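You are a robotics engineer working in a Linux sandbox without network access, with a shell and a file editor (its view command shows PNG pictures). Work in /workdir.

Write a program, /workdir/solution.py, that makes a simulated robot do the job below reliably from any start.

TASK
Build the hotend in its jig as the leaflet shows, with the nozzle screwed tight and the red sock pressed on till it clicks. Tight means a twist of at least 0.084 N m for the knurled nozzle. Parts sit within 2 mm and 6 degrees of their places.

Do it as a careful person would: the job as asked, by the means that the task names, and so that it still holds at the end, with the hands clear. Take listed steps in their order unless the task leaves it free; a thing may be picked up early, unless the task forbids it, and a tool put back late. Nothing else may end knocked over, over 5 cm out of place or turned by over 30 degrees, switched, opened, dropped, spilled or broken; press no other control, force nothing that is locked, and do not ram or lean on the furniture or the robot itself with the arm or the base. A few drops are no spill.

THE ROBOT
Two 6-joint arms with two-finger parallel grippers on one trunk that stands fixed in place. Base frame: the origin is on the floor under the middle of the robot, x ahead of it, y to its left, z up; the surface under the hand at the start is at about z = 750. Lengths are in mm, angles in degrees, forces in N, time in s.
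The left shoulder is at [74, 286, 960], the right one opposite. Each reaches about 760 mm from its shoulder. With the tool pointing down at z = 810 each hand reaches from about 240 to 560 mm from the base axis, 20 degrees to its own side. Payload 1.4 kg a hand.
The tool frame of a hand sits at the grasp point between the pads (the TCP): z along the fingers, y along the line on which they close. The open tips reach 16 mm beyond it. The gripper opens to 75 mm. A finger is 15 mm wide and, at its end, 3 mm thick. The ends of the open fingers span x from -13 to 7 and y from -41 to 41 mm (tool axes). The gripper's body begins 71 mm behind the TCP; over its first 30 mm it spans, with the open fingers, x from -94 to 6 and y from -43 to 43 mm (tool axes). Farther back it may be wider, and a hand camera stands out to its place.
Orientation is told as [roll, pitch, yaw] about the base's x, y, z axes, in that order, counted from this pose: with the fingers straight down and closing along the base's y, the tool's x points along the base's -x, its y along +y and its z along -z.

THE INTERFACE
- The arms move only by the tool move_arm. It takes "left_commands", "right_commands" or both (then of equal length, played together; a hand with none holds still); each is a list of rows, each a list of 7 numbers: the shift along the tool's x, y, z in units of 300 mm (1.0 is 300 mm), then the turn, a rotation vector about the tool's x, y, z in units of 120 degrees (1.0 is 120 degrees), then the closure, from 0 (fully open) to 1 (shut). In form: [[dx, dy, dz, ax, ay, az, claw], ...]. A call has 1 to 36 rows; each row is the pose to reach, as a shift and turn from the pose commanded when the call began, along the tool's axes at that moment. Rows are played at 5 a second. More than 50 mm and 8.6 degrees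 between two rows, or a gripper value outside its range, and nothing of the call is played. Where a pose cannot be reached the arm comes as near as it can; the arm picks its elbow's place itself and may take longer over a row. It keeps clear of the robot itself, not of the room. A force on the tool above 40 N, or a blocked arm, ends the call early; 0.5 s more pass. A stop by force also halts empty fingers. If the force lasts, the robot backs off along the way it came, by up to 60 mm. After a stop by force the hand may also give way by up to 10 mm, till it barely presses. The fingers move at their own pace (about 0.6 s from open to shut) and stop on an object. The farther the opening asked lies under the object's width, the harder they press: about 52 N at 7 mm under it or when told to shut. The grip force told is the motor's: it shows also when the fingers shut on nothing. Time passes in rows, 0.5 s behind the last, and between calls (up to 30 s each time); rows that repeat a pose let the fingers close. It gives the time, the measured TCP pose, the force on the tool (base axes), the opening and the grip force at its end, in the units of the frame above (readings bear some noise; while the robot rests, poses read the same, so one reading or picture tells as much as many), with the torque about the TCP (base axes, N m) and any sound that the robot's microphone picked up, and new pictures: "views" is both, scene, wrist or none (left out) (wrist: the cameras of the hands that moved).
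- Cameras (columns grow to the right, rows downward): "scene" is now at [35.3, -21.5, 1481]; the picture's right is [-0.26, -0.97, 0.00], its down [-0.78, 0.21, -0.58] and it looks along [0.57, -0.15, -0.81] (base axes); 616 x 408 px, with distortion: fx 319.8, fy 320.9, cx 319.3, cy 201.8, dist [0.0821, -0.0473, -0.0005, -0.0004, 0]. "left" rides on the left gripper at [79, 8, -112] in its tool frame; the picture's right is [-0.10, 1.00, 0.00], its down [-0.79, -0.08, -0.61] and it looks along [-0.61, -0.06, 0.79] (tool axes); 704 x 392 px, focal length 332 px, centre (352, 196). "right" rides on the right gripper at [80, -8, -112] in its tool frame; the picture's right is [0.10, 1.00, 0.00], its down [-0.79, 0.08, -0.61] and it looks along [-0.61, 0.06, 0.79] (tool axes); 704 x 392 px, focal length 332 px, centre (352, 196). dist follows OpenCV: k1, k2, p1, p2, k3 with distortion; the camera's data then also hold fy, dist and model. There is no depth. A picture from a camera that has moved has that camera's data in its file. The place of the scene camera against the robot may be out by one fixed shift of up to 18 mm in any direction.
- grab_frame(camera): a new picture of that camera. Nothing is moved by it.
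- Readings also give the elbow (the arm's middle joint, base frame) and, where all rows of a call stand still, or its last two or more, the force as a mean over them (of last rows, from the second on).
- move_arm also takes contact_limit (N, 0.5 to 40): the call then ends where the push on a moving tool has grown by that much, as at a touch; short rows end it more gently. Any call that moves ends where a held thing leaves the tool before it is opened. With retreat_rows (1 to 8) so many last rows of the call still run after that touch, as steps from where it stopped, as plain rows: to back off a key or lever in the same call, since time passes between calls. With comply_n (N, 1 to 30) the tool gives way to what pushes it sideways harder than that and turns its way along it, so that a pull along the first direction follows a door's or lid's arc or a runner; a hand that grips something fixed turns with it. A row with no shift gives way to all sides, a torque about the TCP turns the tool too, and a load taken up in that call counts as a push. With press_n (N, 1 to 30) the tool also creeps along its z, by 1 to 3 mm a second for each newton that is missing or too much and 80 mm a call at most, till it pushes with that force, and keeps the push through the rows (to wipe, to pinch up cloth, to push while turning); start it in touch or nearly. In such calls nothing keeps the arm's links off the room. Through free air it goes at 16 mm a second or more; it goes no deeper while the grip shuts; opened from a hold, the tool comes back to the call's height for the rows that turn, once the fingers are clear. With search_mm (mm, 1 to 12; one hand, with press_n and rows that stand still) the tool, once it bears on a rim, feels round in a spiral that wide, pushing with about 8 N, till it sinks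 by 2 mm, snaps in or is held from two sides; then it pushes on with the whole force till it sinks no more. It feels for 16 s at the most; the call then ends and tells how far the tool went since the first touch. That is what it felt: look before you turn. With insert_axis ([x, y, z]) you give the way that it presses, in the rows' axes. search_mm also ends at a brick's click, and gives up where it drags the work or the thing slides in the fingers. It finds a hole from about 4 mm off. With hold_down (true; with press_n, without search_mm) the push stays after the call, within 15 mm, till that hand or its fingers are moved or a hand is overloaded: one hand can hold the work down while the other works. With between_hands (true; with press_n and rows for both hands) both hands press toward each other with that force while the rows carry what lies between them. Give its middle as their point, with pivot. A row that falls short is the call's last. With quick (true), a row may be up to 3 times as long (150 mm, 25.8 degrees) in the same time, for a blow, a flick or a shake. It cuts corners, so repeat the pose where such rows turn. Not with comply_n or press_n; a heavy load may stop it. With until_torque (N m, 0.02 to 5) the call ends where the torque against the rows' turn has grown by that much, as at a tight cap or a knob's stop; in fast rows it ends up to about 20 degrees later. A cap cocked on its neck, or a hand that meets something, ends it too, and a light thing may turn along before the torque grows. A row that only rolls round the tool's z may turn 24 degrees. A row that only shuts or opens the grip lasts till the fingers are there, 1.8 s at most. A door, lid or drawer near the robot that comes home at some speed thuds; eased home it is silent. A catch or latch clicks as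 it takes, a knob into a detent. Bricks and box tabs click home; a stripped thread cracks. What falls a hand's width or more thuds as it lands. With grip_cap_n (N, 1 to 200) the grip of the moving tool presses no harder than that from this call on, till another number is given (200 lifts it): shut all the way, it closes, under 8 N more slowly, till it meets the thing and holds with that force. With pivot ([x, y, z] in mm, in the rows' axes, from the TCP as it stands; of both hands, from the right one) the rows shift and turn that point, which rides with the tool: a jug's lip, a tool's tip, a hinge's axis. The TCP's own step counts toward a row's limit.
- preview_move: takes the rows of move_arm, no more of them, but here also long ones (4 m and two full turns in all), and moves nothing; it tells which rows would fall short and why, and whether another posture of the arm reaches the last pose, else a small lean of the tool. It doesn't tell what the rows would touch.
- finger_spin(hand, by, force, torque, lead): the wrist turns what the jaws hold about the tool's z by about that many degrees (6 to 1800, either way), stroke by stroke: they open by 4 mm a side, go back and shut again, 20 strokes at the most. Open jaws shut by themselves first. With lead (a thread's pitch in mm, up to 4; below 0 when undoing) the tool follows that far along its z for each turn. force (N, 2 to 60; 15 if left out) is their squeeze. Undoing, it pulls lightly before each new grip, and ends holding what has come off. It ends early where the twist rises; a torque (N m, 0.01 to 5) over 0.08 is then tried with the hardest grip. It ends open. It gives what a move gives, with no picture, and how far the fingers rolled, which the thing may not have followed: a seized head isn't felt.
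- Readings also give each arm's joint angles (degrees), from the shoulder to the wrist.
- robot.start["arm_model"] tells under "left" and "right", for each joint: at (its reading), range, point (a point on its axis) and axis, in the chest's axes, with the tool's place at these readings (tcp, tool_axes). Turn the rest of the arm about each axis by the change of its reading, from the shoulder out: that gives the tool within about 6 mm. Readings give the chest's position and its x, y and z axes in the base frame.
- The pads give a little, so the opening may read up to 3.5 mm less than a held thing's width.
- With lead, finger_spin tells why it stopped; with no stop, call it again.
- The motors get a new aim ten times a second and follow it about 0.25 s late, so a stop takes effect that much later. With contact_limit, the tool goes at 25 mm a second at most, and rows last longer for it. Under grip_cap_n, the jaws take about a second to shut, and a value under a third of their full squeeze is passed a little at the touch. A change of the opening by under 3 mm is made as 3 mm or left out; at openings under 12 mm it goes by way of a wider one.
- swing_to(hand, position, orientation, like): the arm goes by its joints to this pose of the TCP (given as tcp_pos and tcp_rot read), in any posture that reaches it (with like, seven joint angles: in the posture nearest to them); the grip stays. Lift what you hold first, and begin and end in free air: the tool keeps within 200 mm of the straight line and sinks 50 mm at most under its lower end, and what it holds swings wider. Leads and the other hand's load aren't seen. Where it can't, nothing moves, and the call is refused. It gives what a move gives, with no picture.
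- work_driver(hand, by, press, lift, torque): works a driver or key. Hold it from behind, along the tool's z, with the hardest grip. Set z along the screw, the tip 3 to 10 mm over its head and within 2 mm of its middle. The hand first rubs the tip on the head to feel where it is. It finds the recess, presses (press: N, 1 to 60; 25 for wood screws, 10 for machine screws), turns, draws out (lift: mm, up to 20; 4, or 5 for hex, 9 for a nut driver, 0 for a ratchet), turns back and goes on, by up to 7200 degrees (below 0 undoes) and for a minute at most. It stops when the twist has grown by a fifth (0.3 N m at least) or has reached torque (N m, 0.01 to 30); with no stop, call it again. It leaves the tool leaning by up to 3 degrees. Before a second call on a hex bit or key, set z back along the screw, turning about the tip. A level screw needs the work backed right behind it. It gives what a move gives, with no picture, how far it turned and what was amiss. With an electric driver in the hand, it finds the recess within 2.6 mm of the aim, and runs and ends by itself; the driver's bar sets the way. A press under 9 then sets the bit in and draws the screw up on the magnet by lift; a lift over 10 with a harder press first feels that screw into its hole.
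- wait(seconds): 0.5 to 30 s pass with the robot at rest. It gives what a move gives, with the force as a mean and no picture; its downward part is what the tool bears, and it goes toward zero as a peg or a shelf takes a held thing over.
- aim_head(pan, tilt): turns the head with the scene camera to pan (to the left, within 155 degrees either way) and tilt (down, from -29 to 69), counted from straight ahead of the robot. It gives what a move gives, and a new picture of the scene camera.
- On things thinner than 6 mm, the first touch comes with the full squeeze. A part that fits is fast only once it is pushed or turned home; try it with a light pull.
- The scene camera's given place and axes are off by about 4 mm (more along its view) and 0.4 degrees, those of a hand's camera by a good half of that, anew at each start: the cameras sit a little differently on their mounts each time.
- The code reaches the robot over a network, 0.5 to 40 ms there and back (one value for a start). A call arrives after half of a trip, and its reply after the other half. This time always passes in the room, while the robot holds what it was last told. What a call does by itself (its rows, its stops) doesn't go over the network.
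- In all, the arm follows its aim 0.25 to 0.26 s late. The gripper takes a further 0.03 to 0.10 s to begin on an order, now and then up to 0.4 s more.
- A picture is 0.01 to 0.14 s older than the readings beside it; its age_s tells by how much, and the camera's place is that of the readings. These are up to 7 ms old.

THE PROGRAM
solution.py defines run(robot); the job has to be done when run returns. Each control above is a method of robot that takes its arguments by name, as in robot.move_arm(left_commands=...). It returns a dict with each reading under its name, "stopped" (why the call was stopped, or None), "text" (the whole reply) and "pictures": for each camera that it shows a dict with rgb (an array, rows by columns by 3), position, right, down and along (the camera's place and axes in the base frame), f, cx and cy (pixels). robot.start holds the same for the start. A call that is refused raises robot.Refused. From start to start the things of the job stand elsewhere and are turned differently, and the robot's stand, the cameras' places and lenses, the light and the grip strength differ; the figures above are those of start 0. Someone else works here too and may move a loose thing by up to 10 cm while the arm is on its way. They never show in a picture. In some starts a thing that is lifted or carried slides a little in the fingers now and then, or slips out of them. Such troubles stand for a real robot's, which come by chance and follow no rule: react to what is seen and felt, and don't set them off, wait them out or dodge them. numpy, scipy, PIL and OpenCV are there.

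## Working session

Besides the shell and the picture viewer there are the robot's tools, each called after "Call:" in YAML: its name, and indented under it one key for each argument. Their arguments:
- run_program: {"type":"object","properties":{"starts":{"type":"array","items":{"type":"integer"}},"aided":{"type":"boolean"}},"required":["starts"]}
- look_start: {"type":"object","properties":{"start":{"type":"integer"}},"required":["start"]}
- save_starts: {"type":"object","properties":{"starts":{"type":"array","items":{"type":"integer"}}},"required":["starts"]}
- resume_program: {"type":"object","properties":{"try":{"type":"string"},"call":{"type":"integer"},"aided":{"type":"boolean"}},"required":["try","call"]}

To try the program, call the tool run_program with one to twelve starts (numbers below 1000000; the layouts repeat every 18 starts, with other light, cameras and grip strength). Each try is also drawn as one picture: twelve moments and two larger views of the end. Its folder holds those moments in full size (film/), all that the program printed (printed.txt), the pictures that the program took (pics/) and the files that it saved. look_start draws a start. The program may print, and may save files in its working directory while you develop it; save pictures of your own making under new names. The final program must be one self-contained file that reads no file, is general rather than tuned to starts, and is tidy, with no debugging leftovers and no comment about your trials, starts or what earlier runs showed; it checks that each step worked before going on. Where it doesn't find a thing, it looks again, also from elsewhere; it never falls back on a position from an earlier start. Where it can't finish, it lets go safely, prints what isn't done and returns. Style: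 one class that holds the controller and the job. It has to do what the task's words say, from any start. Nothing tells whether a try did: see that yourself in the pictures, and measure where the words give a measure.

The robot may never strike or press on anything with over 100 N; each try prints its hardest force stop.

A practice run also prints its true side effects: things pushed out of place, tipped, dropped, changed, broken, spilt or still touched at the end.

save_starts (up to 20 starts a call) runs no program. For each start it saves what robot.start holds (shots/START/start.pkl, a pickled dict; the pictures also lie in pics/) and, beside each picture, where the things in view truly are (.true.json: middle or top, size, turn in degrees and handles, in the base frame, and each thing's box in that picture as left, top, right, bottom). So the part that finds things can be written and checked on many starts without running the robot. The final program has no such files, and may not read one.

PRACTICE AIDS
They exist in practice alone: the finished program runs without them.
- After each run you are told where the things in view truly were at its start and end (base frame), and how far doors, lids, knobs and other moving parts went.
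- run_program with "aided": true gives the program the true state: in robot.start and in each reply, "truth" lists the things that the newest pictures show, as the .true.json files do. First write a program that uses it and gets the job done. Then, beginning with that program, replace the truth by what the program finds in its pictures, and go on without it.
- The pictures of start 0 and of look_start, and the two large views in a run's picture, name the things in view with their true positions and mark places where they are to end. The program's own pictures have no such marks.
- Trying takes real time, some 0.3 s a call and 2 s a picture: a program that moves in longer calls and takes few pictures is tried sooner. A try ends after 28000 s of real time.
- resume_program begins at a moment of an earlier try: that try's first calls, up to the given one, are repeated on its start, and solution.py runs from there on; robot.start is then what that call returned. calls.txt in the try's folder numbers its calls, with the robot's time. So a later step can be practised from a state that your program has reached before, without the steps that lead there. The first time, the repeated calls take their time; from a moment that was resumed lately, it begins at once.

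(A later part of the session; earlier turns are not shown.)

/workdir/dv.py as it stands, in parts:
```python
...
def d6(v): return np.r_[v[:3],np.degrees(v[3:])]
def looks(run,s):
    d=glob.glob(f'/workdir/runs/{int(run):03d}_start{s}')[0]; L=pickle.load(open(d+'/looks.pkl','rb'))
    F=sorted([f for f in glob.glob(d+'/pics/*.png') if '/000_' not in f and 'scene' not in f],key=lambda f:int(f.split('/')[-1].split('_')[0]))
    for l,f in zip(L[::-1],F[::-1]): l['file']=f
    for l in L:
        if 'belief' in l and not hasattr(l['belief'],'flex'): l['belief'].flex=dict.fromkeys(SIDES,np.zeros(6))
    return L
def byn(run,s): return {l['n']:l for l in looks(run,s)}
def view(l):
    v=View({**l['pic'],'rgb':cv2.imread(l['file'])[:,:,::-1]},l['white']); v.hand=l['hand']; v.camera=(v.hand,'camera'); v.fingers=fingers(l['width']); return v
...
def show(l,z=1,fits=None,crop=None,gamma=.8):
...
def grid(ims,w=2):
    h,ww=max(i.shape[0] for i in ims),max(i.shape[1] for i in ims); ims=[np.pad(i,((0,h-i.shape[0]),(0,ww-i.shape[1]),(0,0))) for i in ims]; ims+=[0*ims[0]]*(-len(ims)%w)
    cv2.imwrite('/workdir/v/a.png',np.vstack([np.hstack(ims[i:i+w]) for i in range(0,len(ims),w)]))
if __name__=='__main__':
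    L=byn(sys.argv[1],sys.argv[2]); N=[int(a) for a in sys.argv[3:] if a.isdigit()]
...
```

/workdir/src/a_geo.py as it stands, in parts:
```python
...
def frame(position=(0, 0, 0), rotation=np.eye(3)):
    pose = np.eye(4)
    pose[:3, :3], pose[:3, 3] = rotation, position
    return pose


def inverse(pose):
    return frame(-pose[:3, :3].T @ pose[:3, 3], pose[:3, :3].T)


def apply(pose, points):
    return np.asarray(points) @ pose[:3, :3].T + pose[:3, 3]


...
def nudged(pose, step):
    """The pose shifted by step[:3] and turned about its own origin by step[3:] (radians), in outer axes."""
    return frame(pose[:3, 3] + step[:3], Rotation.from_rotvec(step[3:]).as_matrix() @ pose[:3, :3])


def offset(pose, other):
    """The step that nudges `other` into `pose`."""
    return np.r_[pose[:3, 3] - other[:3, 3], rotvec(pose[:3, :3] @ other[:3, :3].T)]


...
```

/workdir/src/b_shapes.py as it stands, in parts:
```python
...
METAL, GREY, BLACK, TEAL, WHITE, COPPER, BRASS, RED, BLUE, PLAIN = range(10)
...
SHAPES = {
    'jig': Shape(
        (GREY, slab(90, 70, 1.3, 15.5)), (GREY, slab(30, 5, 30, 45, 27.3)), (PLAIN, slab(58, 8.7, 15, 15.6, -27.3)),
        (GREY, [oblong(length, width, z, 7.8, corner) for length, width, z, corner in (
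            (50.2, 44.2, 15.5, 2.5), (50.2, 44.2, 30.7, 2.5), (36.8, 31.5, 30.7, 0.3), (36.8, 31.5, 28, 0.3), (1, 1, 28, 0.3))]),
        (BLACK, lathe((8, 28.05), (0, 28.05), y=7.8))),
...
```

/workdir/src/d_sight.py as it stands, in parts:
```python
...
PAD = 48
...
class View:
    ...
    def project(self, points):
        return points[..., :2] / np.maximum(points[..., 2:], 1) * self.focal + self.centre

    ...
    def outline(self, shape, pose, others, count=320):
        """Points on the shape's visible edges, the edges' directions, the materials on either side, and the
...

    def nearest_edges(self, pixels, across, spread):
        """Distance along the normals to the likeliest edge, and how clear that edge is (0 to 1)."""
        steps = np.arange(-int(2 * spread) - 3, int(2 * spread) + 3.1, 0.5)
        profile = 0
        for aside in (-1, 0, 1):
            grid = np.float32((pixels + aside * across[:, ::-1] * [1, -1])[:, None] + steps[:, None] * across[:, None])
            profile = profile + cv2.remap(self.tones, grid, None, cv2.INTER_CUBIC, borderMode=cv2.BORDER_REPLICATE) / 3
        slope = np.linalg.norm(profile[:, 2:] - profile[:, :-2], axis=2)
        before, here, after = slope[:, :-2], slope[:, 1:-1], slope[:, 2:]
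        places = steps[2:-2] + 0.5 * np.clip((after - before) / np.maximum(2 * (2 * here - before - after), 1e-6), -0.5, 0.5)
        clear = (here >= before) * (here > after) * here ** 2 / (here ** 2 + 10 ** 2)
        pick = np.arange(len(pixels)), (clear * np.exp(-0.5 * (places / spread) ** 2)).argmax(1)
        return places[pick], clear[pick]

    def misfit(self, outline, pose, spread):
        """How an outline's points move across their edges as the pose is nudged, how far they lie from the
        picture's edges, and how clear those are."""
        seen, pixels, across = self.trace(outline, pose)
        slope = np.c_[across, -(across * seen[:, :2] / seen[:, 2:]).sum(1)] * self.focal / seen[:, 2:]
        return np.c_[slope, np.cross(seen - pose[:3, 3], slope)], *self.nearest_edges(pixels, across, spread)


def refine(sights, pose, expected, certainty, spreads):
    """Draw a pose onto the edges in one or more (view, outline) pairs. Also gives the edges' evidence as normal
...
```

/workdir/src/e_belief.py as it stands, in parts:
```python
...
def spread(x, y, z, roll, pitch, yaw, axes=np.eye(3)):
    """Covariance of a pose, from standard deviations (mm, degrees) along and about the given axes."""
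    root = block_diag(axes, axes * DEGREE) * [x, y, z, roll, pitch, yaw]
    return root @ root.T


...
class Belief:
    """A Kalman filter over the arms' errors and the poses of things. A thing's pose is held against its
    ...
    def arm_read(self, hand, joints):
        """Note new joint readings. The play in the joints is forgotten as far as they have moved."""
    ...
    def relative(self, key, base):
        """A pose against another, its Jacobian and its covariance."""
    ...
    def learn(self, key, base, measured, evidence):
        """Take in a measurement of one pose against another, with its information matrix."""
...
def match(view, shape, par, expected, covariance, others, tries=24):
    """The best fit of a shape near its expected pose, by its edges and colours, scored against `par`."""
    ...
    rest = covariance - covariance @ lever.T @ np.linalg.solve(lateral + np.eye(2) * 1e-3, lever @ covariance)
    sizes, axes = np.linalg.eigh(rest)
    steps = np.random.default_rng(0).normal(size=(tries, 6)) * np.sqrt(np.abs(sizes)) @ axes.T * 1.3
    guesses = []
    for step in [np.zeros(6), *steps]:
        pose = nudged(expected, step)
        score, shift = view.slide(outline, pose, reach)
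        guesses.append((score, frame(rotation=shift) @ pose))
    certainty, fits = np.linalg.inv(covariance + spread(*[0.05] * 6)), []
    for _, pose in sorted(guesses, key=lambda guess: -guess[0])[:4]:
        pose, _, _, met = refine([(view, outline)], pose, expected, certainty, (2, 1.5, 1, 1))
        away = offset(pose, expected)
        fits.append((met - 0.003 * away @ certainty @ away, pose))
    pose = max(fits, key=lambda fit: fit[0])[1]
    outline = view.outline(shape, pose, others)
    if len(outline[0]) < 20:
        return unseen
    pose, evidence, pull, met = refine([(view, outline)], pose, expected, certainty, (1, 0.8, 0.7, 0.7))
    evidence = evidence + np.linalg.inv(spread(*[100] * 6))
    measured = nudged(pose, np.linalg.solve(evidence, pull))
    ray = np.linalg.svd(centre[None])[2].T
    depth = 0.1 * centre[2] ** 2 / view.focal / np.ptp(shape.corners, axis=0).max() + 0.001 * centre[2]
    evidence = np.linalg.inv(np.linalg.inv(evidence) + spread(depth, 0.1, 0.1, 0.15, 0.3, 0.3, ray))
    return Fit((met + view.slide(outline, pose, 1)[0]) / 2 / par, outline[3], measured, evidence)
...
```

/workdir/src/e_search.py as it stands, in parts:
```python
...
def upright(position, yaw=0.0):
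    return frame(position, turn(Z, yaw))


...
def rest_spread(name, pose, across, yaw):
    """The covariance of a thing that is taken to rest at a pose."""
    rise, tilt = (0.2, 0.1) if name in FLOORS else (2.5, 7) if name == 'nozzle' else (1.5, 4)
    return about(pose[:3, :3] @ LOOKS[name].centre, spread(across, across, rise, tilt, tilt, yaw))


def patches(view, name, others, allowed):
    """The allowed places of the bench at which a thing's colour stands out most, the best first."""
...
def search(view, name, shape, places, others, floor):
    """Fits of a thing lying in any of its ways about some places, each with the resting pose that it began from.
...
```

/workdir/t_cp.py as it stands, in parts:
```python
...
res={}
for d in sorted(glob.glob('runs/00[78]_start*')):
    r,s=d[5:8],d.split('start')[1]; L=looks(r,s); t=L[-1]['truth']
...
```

View /workdir/v/a.png

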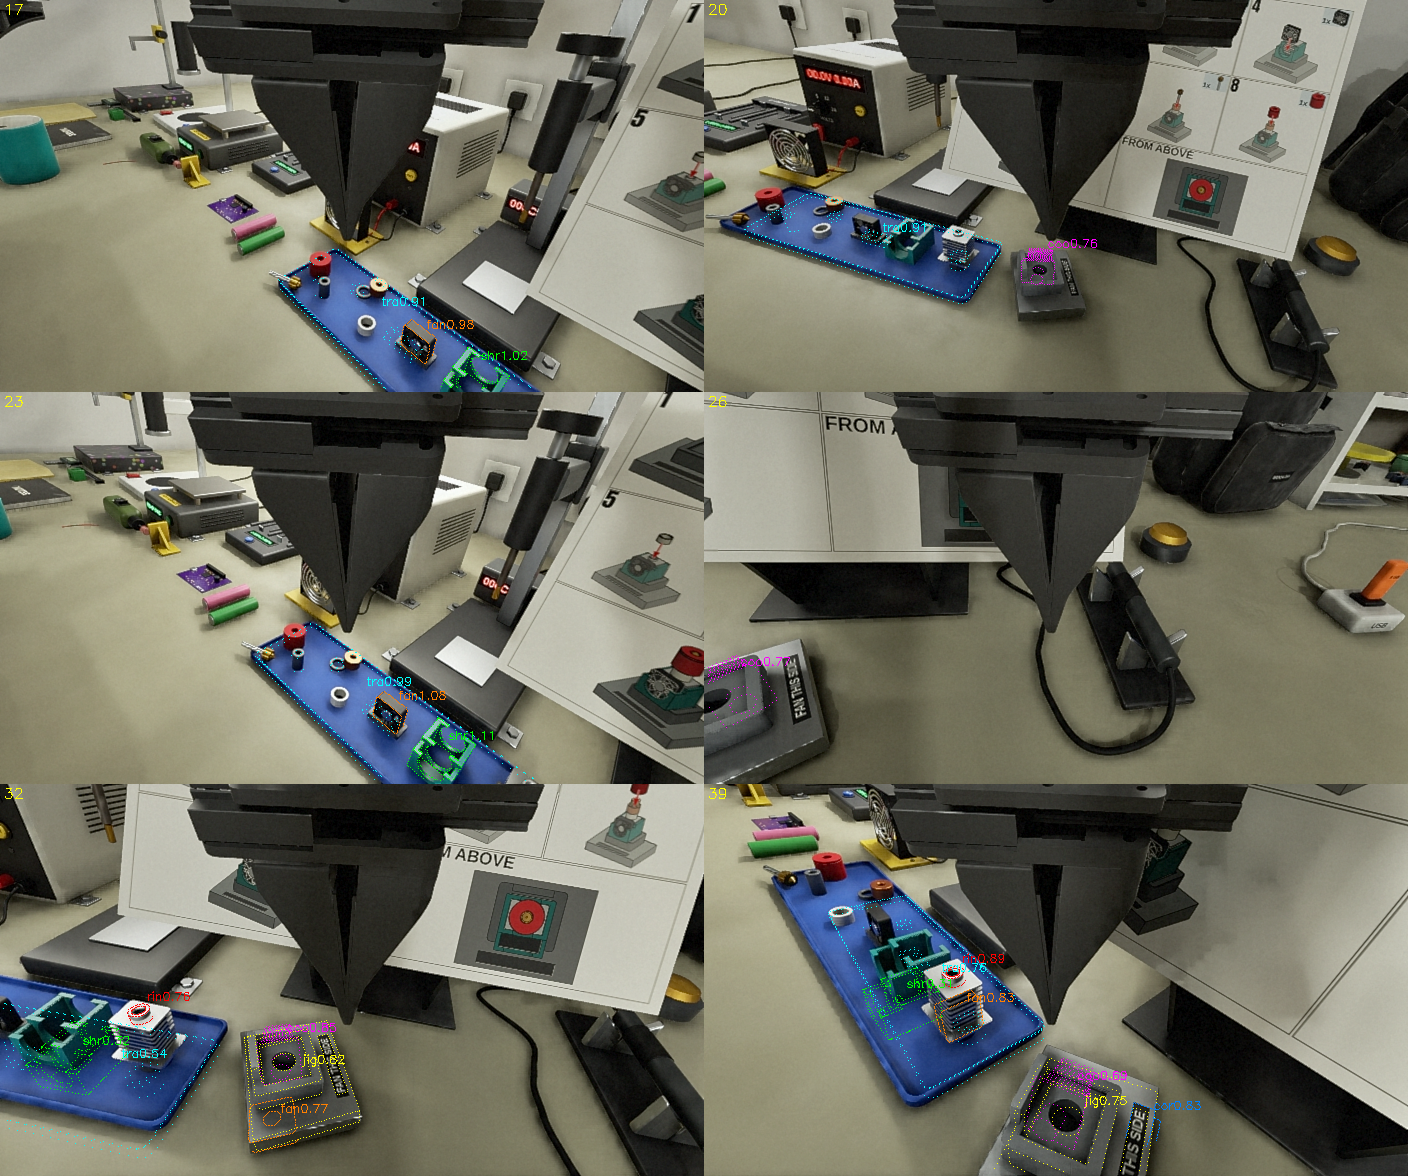

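```bash
cd /workdir && export OPENBLAS_NUM_THREADS=1; python3 - <<'E'
p='src/e_belief.py'; s=open(p).read()
old=s[s.index("    certainty, fits = np.linalg.inv(covariance + spread(*[0.05] * 6)), []"):s.index("    pose = max(fits, key=lambda fit: fit[0])[1]")]
new='''    certainty, fits = np.linalg.inv(covariance + spread(*[0.05] * 6)), []
    blur = np.std([view.project(apply(nudged(expected, step), outline[0])) for step in steps], 0).mean()
    for rank, (_, pose) in enumerate(sorted(guesses, key=lambda guess: -guess[0])[:4]):
        for coarse in [(), (blur, blur, blur * 0.7, blur * 0.5, 2)][:1 + (blur > 2.5 and rank < 2)]:
            drawn, _, _, met = refine([(view, outline)], pose, expected, certainty, (*coarse, 2, 1.5, 1, 1))
            away = offset(drawn, expected)
            fits.append((met - 0.003 * away @ certainty @ away, drawn))
'''
s=s.replace(old,new); open(p,'w').write(s)
E
cat > t_j.py <<'E'
from dv import *
L=byn(28,3); l=L[20]; v=view(l); b=l['belief']; H=[(v.fingers,b.relative(v.hand,v.camera)[0])]
E,_,C=b.relative('tray',v.camera); t=time.time(); f=match(v,SHAPES['tray'],.9,E,C,H); print(f.score,time.time()-t); b.learn('tray',v.camera,f.seen,f.evidence)
v.room,_,v.doubt=b.relative(None,v.camera); P=patches(v,'jig',H,np.interp(AREA[...,0]-525,[0,30,80,85],[1,.6,.5,0])); print(P,l['truth']['jig']['centre'])
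F=search(v,'jig',SHAPES['jig'],P,H,lambda p:750); print([round(f.score,2) for f,_ in F]); fj=max(F,key=lambda x:x[0].score)[0]
m=v.maps[2+GREY,PAD:-PAD,PAD:-PAD][::-1,::-1,None]*np.ones(3)*255
grid([show(l,fits=[('tray',f.score,f.seen),('jig',fj.score,fj.seen)]),m.astype(np.uint8)]); print(v.colour[392-305,704-345],v.colour[392-340,704-345],l['white'])
E
python3 t_j.py
```

```text
0.8821624349550456 0.24663853645324707
[array([ 467.5, -182.5,  768. ]), array([362.5, 100. , 768. ]), array([360. , -92.5, 768. ]), array([357.5,  45. , 768. ]), array([360., -10., 768.]), array([535. ,  72.5, 768. ])] [486.0, -222.0, 772.0]
[np.float64(0.73), np.float64(0.64), np.float64(0.7), np.float64(0.52), np.float64(0.53), np.float64(0.55), np.float64(0.27), np.float64(0.28)]
[-0.02  0.13 -0.95] [-0.01 -0.03 -0.37] [127. 123.  94.]
```

View /workdir/v/a.png

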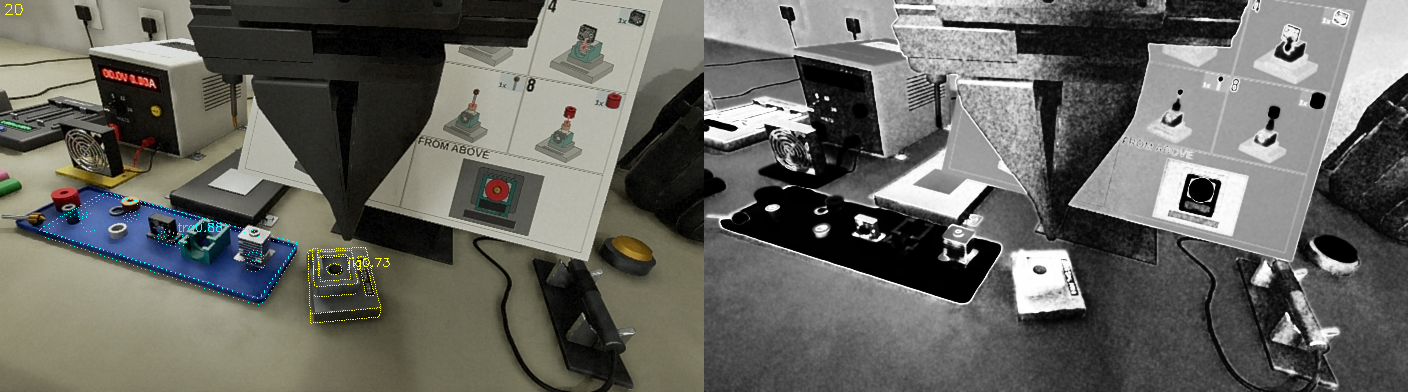

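```bash
cd /workdir && export OPENBLAS_NUM_THREADS=1; cat > t_j.py <<'E'
from dv import *
L=byn(28,3); ims=[show(L[17],2.3,fits=L[17]['fits'][:1],crop=(260,230,560,392))]
l=L[20]; v=view(l); b=l['belief']; t=l['truth']; cam=inverse(b.pose(v.camera))
ims.append(show(l,1.7,fits=[(n,0,cam@upright([*t[n]['centre'][:2],750],t[n]['yaw'])) for n in('tray','jig')],crop=(0,160,410,340)))
ims.append(show(L[23],2.3,fits=L[23]['fits'][:1],crop=(230,220,530,392)))
ims.append(show(l,1.7,fits=[('tray',0,cam@b.pose('tray'))],crop=(0,160,410,340)))
grid(ims)
for n in(17,20,23,26):
    b=L[n]['belief']; print(n,[np.degrees(b.values[h,'offset']).round(1) for h in SIDES])
for h in SIDES: print(b.values[h,'camera'][:3,3],d6(offset(b.values[h,'camera'],looks(28,3)[0]['belief'].values[h,'camera'])))
E
python3 t_j.py
```

```text
17 [array([0., 0., 0., 0., 0., 0.]), array([0., 0., 0., 0., 0., 0.])]
20 [array([0., 0., 0., 0., 0., 0.]), array([ 0.1, -0.4, -0.5, -1.2, -3.2,  1.1])]
23 [array([0., 0., 0., 0., 0., 0.]), array([ 0. , -0.3,  0.3, -0.7, -3.9, -1.6])]
26 [array([0., 0., 0., 0., 0., 0.]), array([ 0. , -0.3,  0.4, -0.9, -3.8, -1.3])]
[  80.47    7.06 -113.82] [ 1.18 -0.66 -1.28 -0.22  0.05  0.08]
[  78.54   -9.09 -110.48] [-0.68 -1.25  1.9  -0.   -0.07  0.08]
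```

View /workdir/v/a.png

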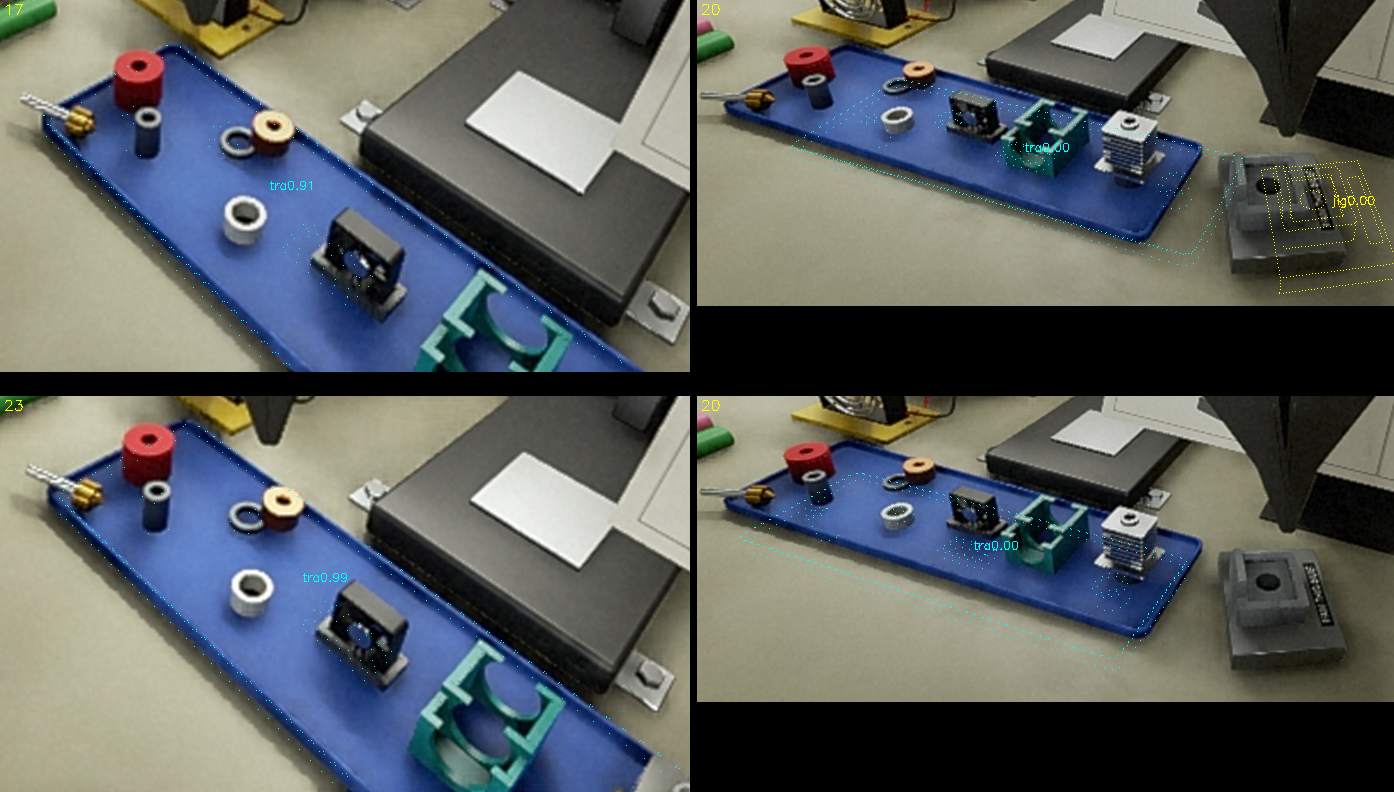

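```bash
cd /workdir && export OPENBLAS_NUM_THREADS=1; python3 - <<'E'
p='src/d_sight.py'; s=open(p).read()
old=s[s.index("    def nearest_edges"):s.index("    def misfit")]
new='''    def sample(self, index, pixels):
        """The values of maps at pixels."""
        cells = np.clip(np.round(pixels).astype(int) + PAD, 0, self.size + 2 * PAD - 1)
        return self.maps[index, cells[..., 1], cells[..., 0]]

    def nearest_edges(self, pixels, across, sides, spread):
        """Distance along the normals to the likeliest edge, and how clear that edge is (0 to 1). On a silhouette,
        an edge at which the shape's colour ends is the likelier."""
        steps = np.arange(-int(2 * spread) - 3, int(2 * spread) + 3.1, 0.5)
        lines = pixels[:, None] + steps[:, None] * across[:, None]
        profile = sum(cv2.remap(self.tones, np.float32(lines + aside * across[:, None, ::-1] * [1, -1]), None,
                                cv2.INTER_CUBIC, borderMode=cv2.BORDER_REPLICATE) for aside in (-1, 0, 1)) / 3
        slope = np.linalg.norm(profile[:, 2:] - profile[:, :-2], axis=2)
        before, here, after = slope[:, :-2], slope[:, 1:-1], slope[:, 2:]
        places = steps[2:-2] + 0.5 * np.clip((after - before) / np.maximum(2 * (2 * here - before - after), 1e-6), -0.5, 0.5)
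        clear = (here >= before) * (here > after) * here ** 2 / (here ** 2 + 10 ** 2)
        own = sides.max(1)
        colour = np.pad(self.sample(2 + own[:, None] % PLAIN, lines), ((0, 0), (1, 1)), 'edge')
        inward = ((sides[:, 1] < 0) * 1.0 - (sides[:, 0] < 0)) * (own != PLAIN)
        ending = np.maximum((colour[:, 6:] - colour[:, :-6]) * inward[:, None], 0)
        pick = np.arange(len(pixels)), (clear * (1 + 4 * ending) * np.exp(-0.5 * (places / spread) ** 2)).argmax(1)
        return places[pick], clear[pick]

'''
s=s.replace(old,new).replace("*self.nearest_edges(pixels, across, spread)","*self.nearest_edges(pixels, across, outline[2], spread)"); open(p,'w').write(s)
E
cat > t_j.py <<'E'
from dv import *
L=byn(28,3); ims=[]; b=L[17]['belief']
for n in (17,20,23,32):
    l=L[n]; v=view(l); h=v.hand; b.arm_read(h,l['belief'].joints[h]); H=[(v.fingers,b.relative(h,v.camera)[0])]; fits=[]
    for name in('tray','jig'):
        t=time.time()
        if name in b.values:
            E,_,C=b.relative(name,v.camera); f=match(v,SHAPES[name],LOOKS[name].par,E,C,H)
        else:
            v.room,_,v.doubt=b.relative(None,v.camera); P=patches(v,name,H,np.interp(AREA[...,0]-545,[0,30,80,85],[1,.6,.5,0])); F=search(v,name,SHAPES[name],P,H,lambda p:750)
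            if not F: continue
            f,rest=max(F,key=lambda x:x[0].score)
            if f.score>.8: b.put(name,rest,rest_spread(name,rest,30,30))
        if f.score>.8: b.learn(name,v.camera,f.seen,f.evidence); print(n,name,'%.2f %.0fs'%(f.score,time.time()-t),b.pose(name)[:2,3]-l['truth'].get(name,{'centre':[0,0]})['centre'][:2],np.degrees(b.values[h,'offset']).round(1))
        fits.append((name,f.score,f.seen))
    ims.append(show(l,1.45,fits=fits,crop=(0,160,480,392) if n in(20,32) else (130,160,610,392)))
grid(ims)
E
python3 t_j.py
```

```text
17 tray 0.96 6s [-10.1    8.92] [ 0.  -0.8 -0.5  0.9 -1.4  0.5]
20 tray 0.85 1s [-4.06  9.35] [ 0.  -0.5 -0.2 -0.2 -0.7  0.5]
20 jig 0.83 2s [-4.42  9.13] [ 0.  -0.6 -0.4 -0.1 -0.6  0.3]
23 tray 0.99 0s [-2.88  9.2 ] [ 0.  -0.7 -0.4 -0.  -0.6  0.4]
32 tray 0.90 0s [0.95 9.02] [-0.  -0.7 -0.2 -0.1  0.  -0.3]
```

View /workdir/v/a.png

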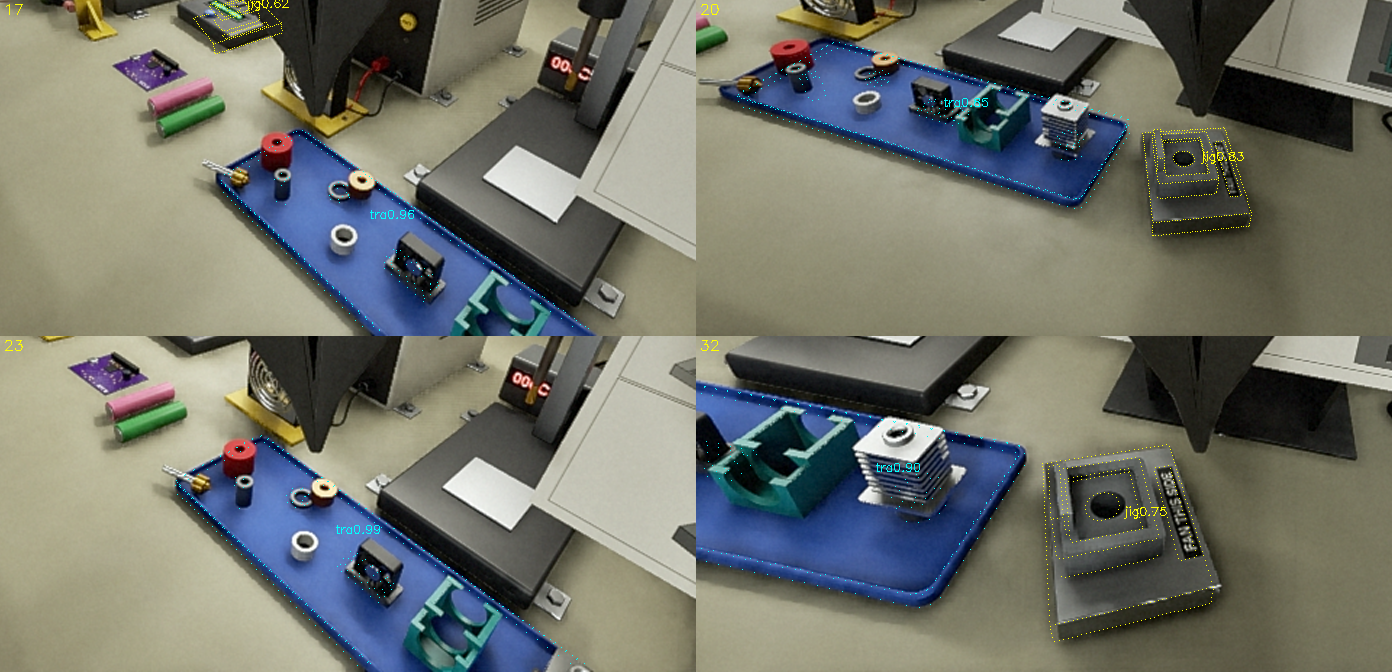

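```bash
cd /workdir && export OPENBLAS_NUM_THREADS=1; cat > t_feat.py <<'E'
from dv import *
def job(r,s):
    L=looks(r,s); truth={}
    for l in L: truth={**l['truth'],**truth}
    out=[]; V=[l for l in L if l['n']>(15 if int(r)>=28 else 4)]
    if int(r)>=28: V=V[::2]
    b=None; tt=upright([*truth['tray']['centre'][:2],750],truth['tray']['yaw'])
    for l in V:
        v=view(l); h=v.hand
        if b is None:
            b=Belief({k:frame([60,-300*SIDES[k],959.8]) for k in SIDES}); 
            for k in SIDES: b.values[k,'stand']=L[0]['belief'].values[k,'stand']; b.arm_read(k,l['belief'].joints[k]); b.put((k,'camera'),L[-1]['belief'].values[k,'camera'],spread(.3,.3,.5,.15,.15,.15),k)
            for n in FLOORS: b.put(n,upright([*truth[n]['centre'][:2],750],truth[n]['yaw']),spread(1,1,.2,.1,.1,1))
        b.arm_read(h,l['belief'].joints[h]); H=[(v.fingers,b.relative(h,v.camera)[0])]; ok=0
        for n in FLOORS:
            E,_,C=b.relative(n,v.camera); f=match(v,SHAPES[n],LOOKS[n].par,E,C,H,60)
            if f.score>.78: b.learn(n,v.camera,f.seen,f.evidence); ok+=1
        if not ok: print(r,s,l['n'],'no fixture'); continue
        v.room,_,v.doubt=b.relative(None,v.camera); tr=b.pose('tray'); T=tr@inverse(tt)
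        for name in LOOKS:
            if name not in truth: continue
            t=truth[name]; c=apply(T,t['centre']); O=H+[(SHAPES[n],v.room@b.pose(n)) for n in FLOORS if n!=name and name!='tray']
            fl=lambda p:750+(0 if name in FLOORS else max([0]+[z[2] for n,z in FLOORS.items() if (np.abs(apply(inverse(b.pose(n)),p)[:2])<z[:2]).all()]))
            P=patches(v,name,H,np.interp(AREA[...,0]-tr[0,3]-55,[0,30,80,85],[1,.6,.5,0])); cs=apply(v.room,c); u=v.project(cs)
            near=[np.linalg.norm(v.project(apply(v.room,p))-u)*cs[2]/332<LOOKS[name].radius+(80 if name=='tray' else 18 if name=='nozzle' else 4) for p in P]
            for group in ([p for p,x in zip(P,near) if x],[p for p,x in zip(P,near) if not x][:4]):
                F=sorted(search(v,name,SHAPES[name],group,O,fl),key=lambda x:-x[0].score)
                for f,rest in F[:5]:
                    W=inverse(T)@inverse(v.room)@f.seen; mid=apply(f.seen,Z*SHAPES[name].corners[:,2].max()/2)
                    d=np.linalg.norm(v.project(mid)-u)*cs[2]/332; tilt=np.degrees(np.arccos(np.clip(W[2,2],-1,1)))-t['tilt']; m=180 if name in('cooler','fan') else 360
                    yaw=0 if name in ROUND or t['tilt']>30 else (np.degrees(np.arctan2(W[1,0],W[0,0]))-t['yaw']+m/2)%m-m/2
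                    out.append(dict(r=r,s=s,n=l['n'],name=name,fit=f,rest=rest,d=d,tilt=tilt,yaw=yaw,O=[(k,P_) for k,(_,P_) in zip(['f']+[n for n in FLOORS if n!=name and name!='tray'],O)],x=apply(W,LOOKS[name].centre)[0]-tt[0,3]))
            out.append(dict(r=r,s=s,n=l['n'],name=name,fit=None,inview=bool(((u>15)&(u<v.size-15)).all()),dist=np.linalg.norm(cs),proposed=any(near)))
    pickle.dump(out,open(f'v/feat_{r}_{s}.pkl','wb'))
if __name__=='__main__':
    for d in sorted(glob.glob('runs/00[78]_start*')+glob.glob('runs/028_start*'))[int(sys.argv[1])::2]:
        t=time.time(); job(d[5:8],d.split('start')[1]); print(d,int(time.time()-t),flush=True)
E
(nohup python3 t_feat.py 0 > v/o1.txt 2>&1 &) ; (nohup python3 t_feat.py 1 > v/o2.txt 2>&1 &) ; sleep 560; cat v/o1.txt v/o2.txt
```

```text
runs/007_start0 204
007 2 23 no fixture
runs/007_start2 162
runs/007_start1 205
007 3 13 no fixture
runs/007_start3 160
```

```bash
cd /workdir; ls v | head -80; tail -n 5 v/o1.txt v/o2.txt; ps aux | grep t_feat | head
```

```text
a.png
b.png
c.png
feat_007_0.pkl
feat_007_1.pkl
feat_007_2.pkl
feat_007_3.pkl
feat_007_4.pkl
feat_007_5.pkl
feat_007_6.pkl
feat_007_7.pkl
feat_007_8.pkl
m0.png
m1.png
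m2.png
o1.txt
o2.txt
p.prof
==> v/o1.txt <==
007 2 23 no fixture
runs/007_start2 162
runs/007_start4 225
runs/007_start6 209
runs/007_start8 199

==> v/o2.txt <==
runs/007_start1 205
007 3 13 no fixture
runs/007_start3 160
runs/007_start5 227
runs/007_start7 222
agent     5813  0.0  0.0   4320  2660 ?        S    12:54   0:00 grep t_feat
```

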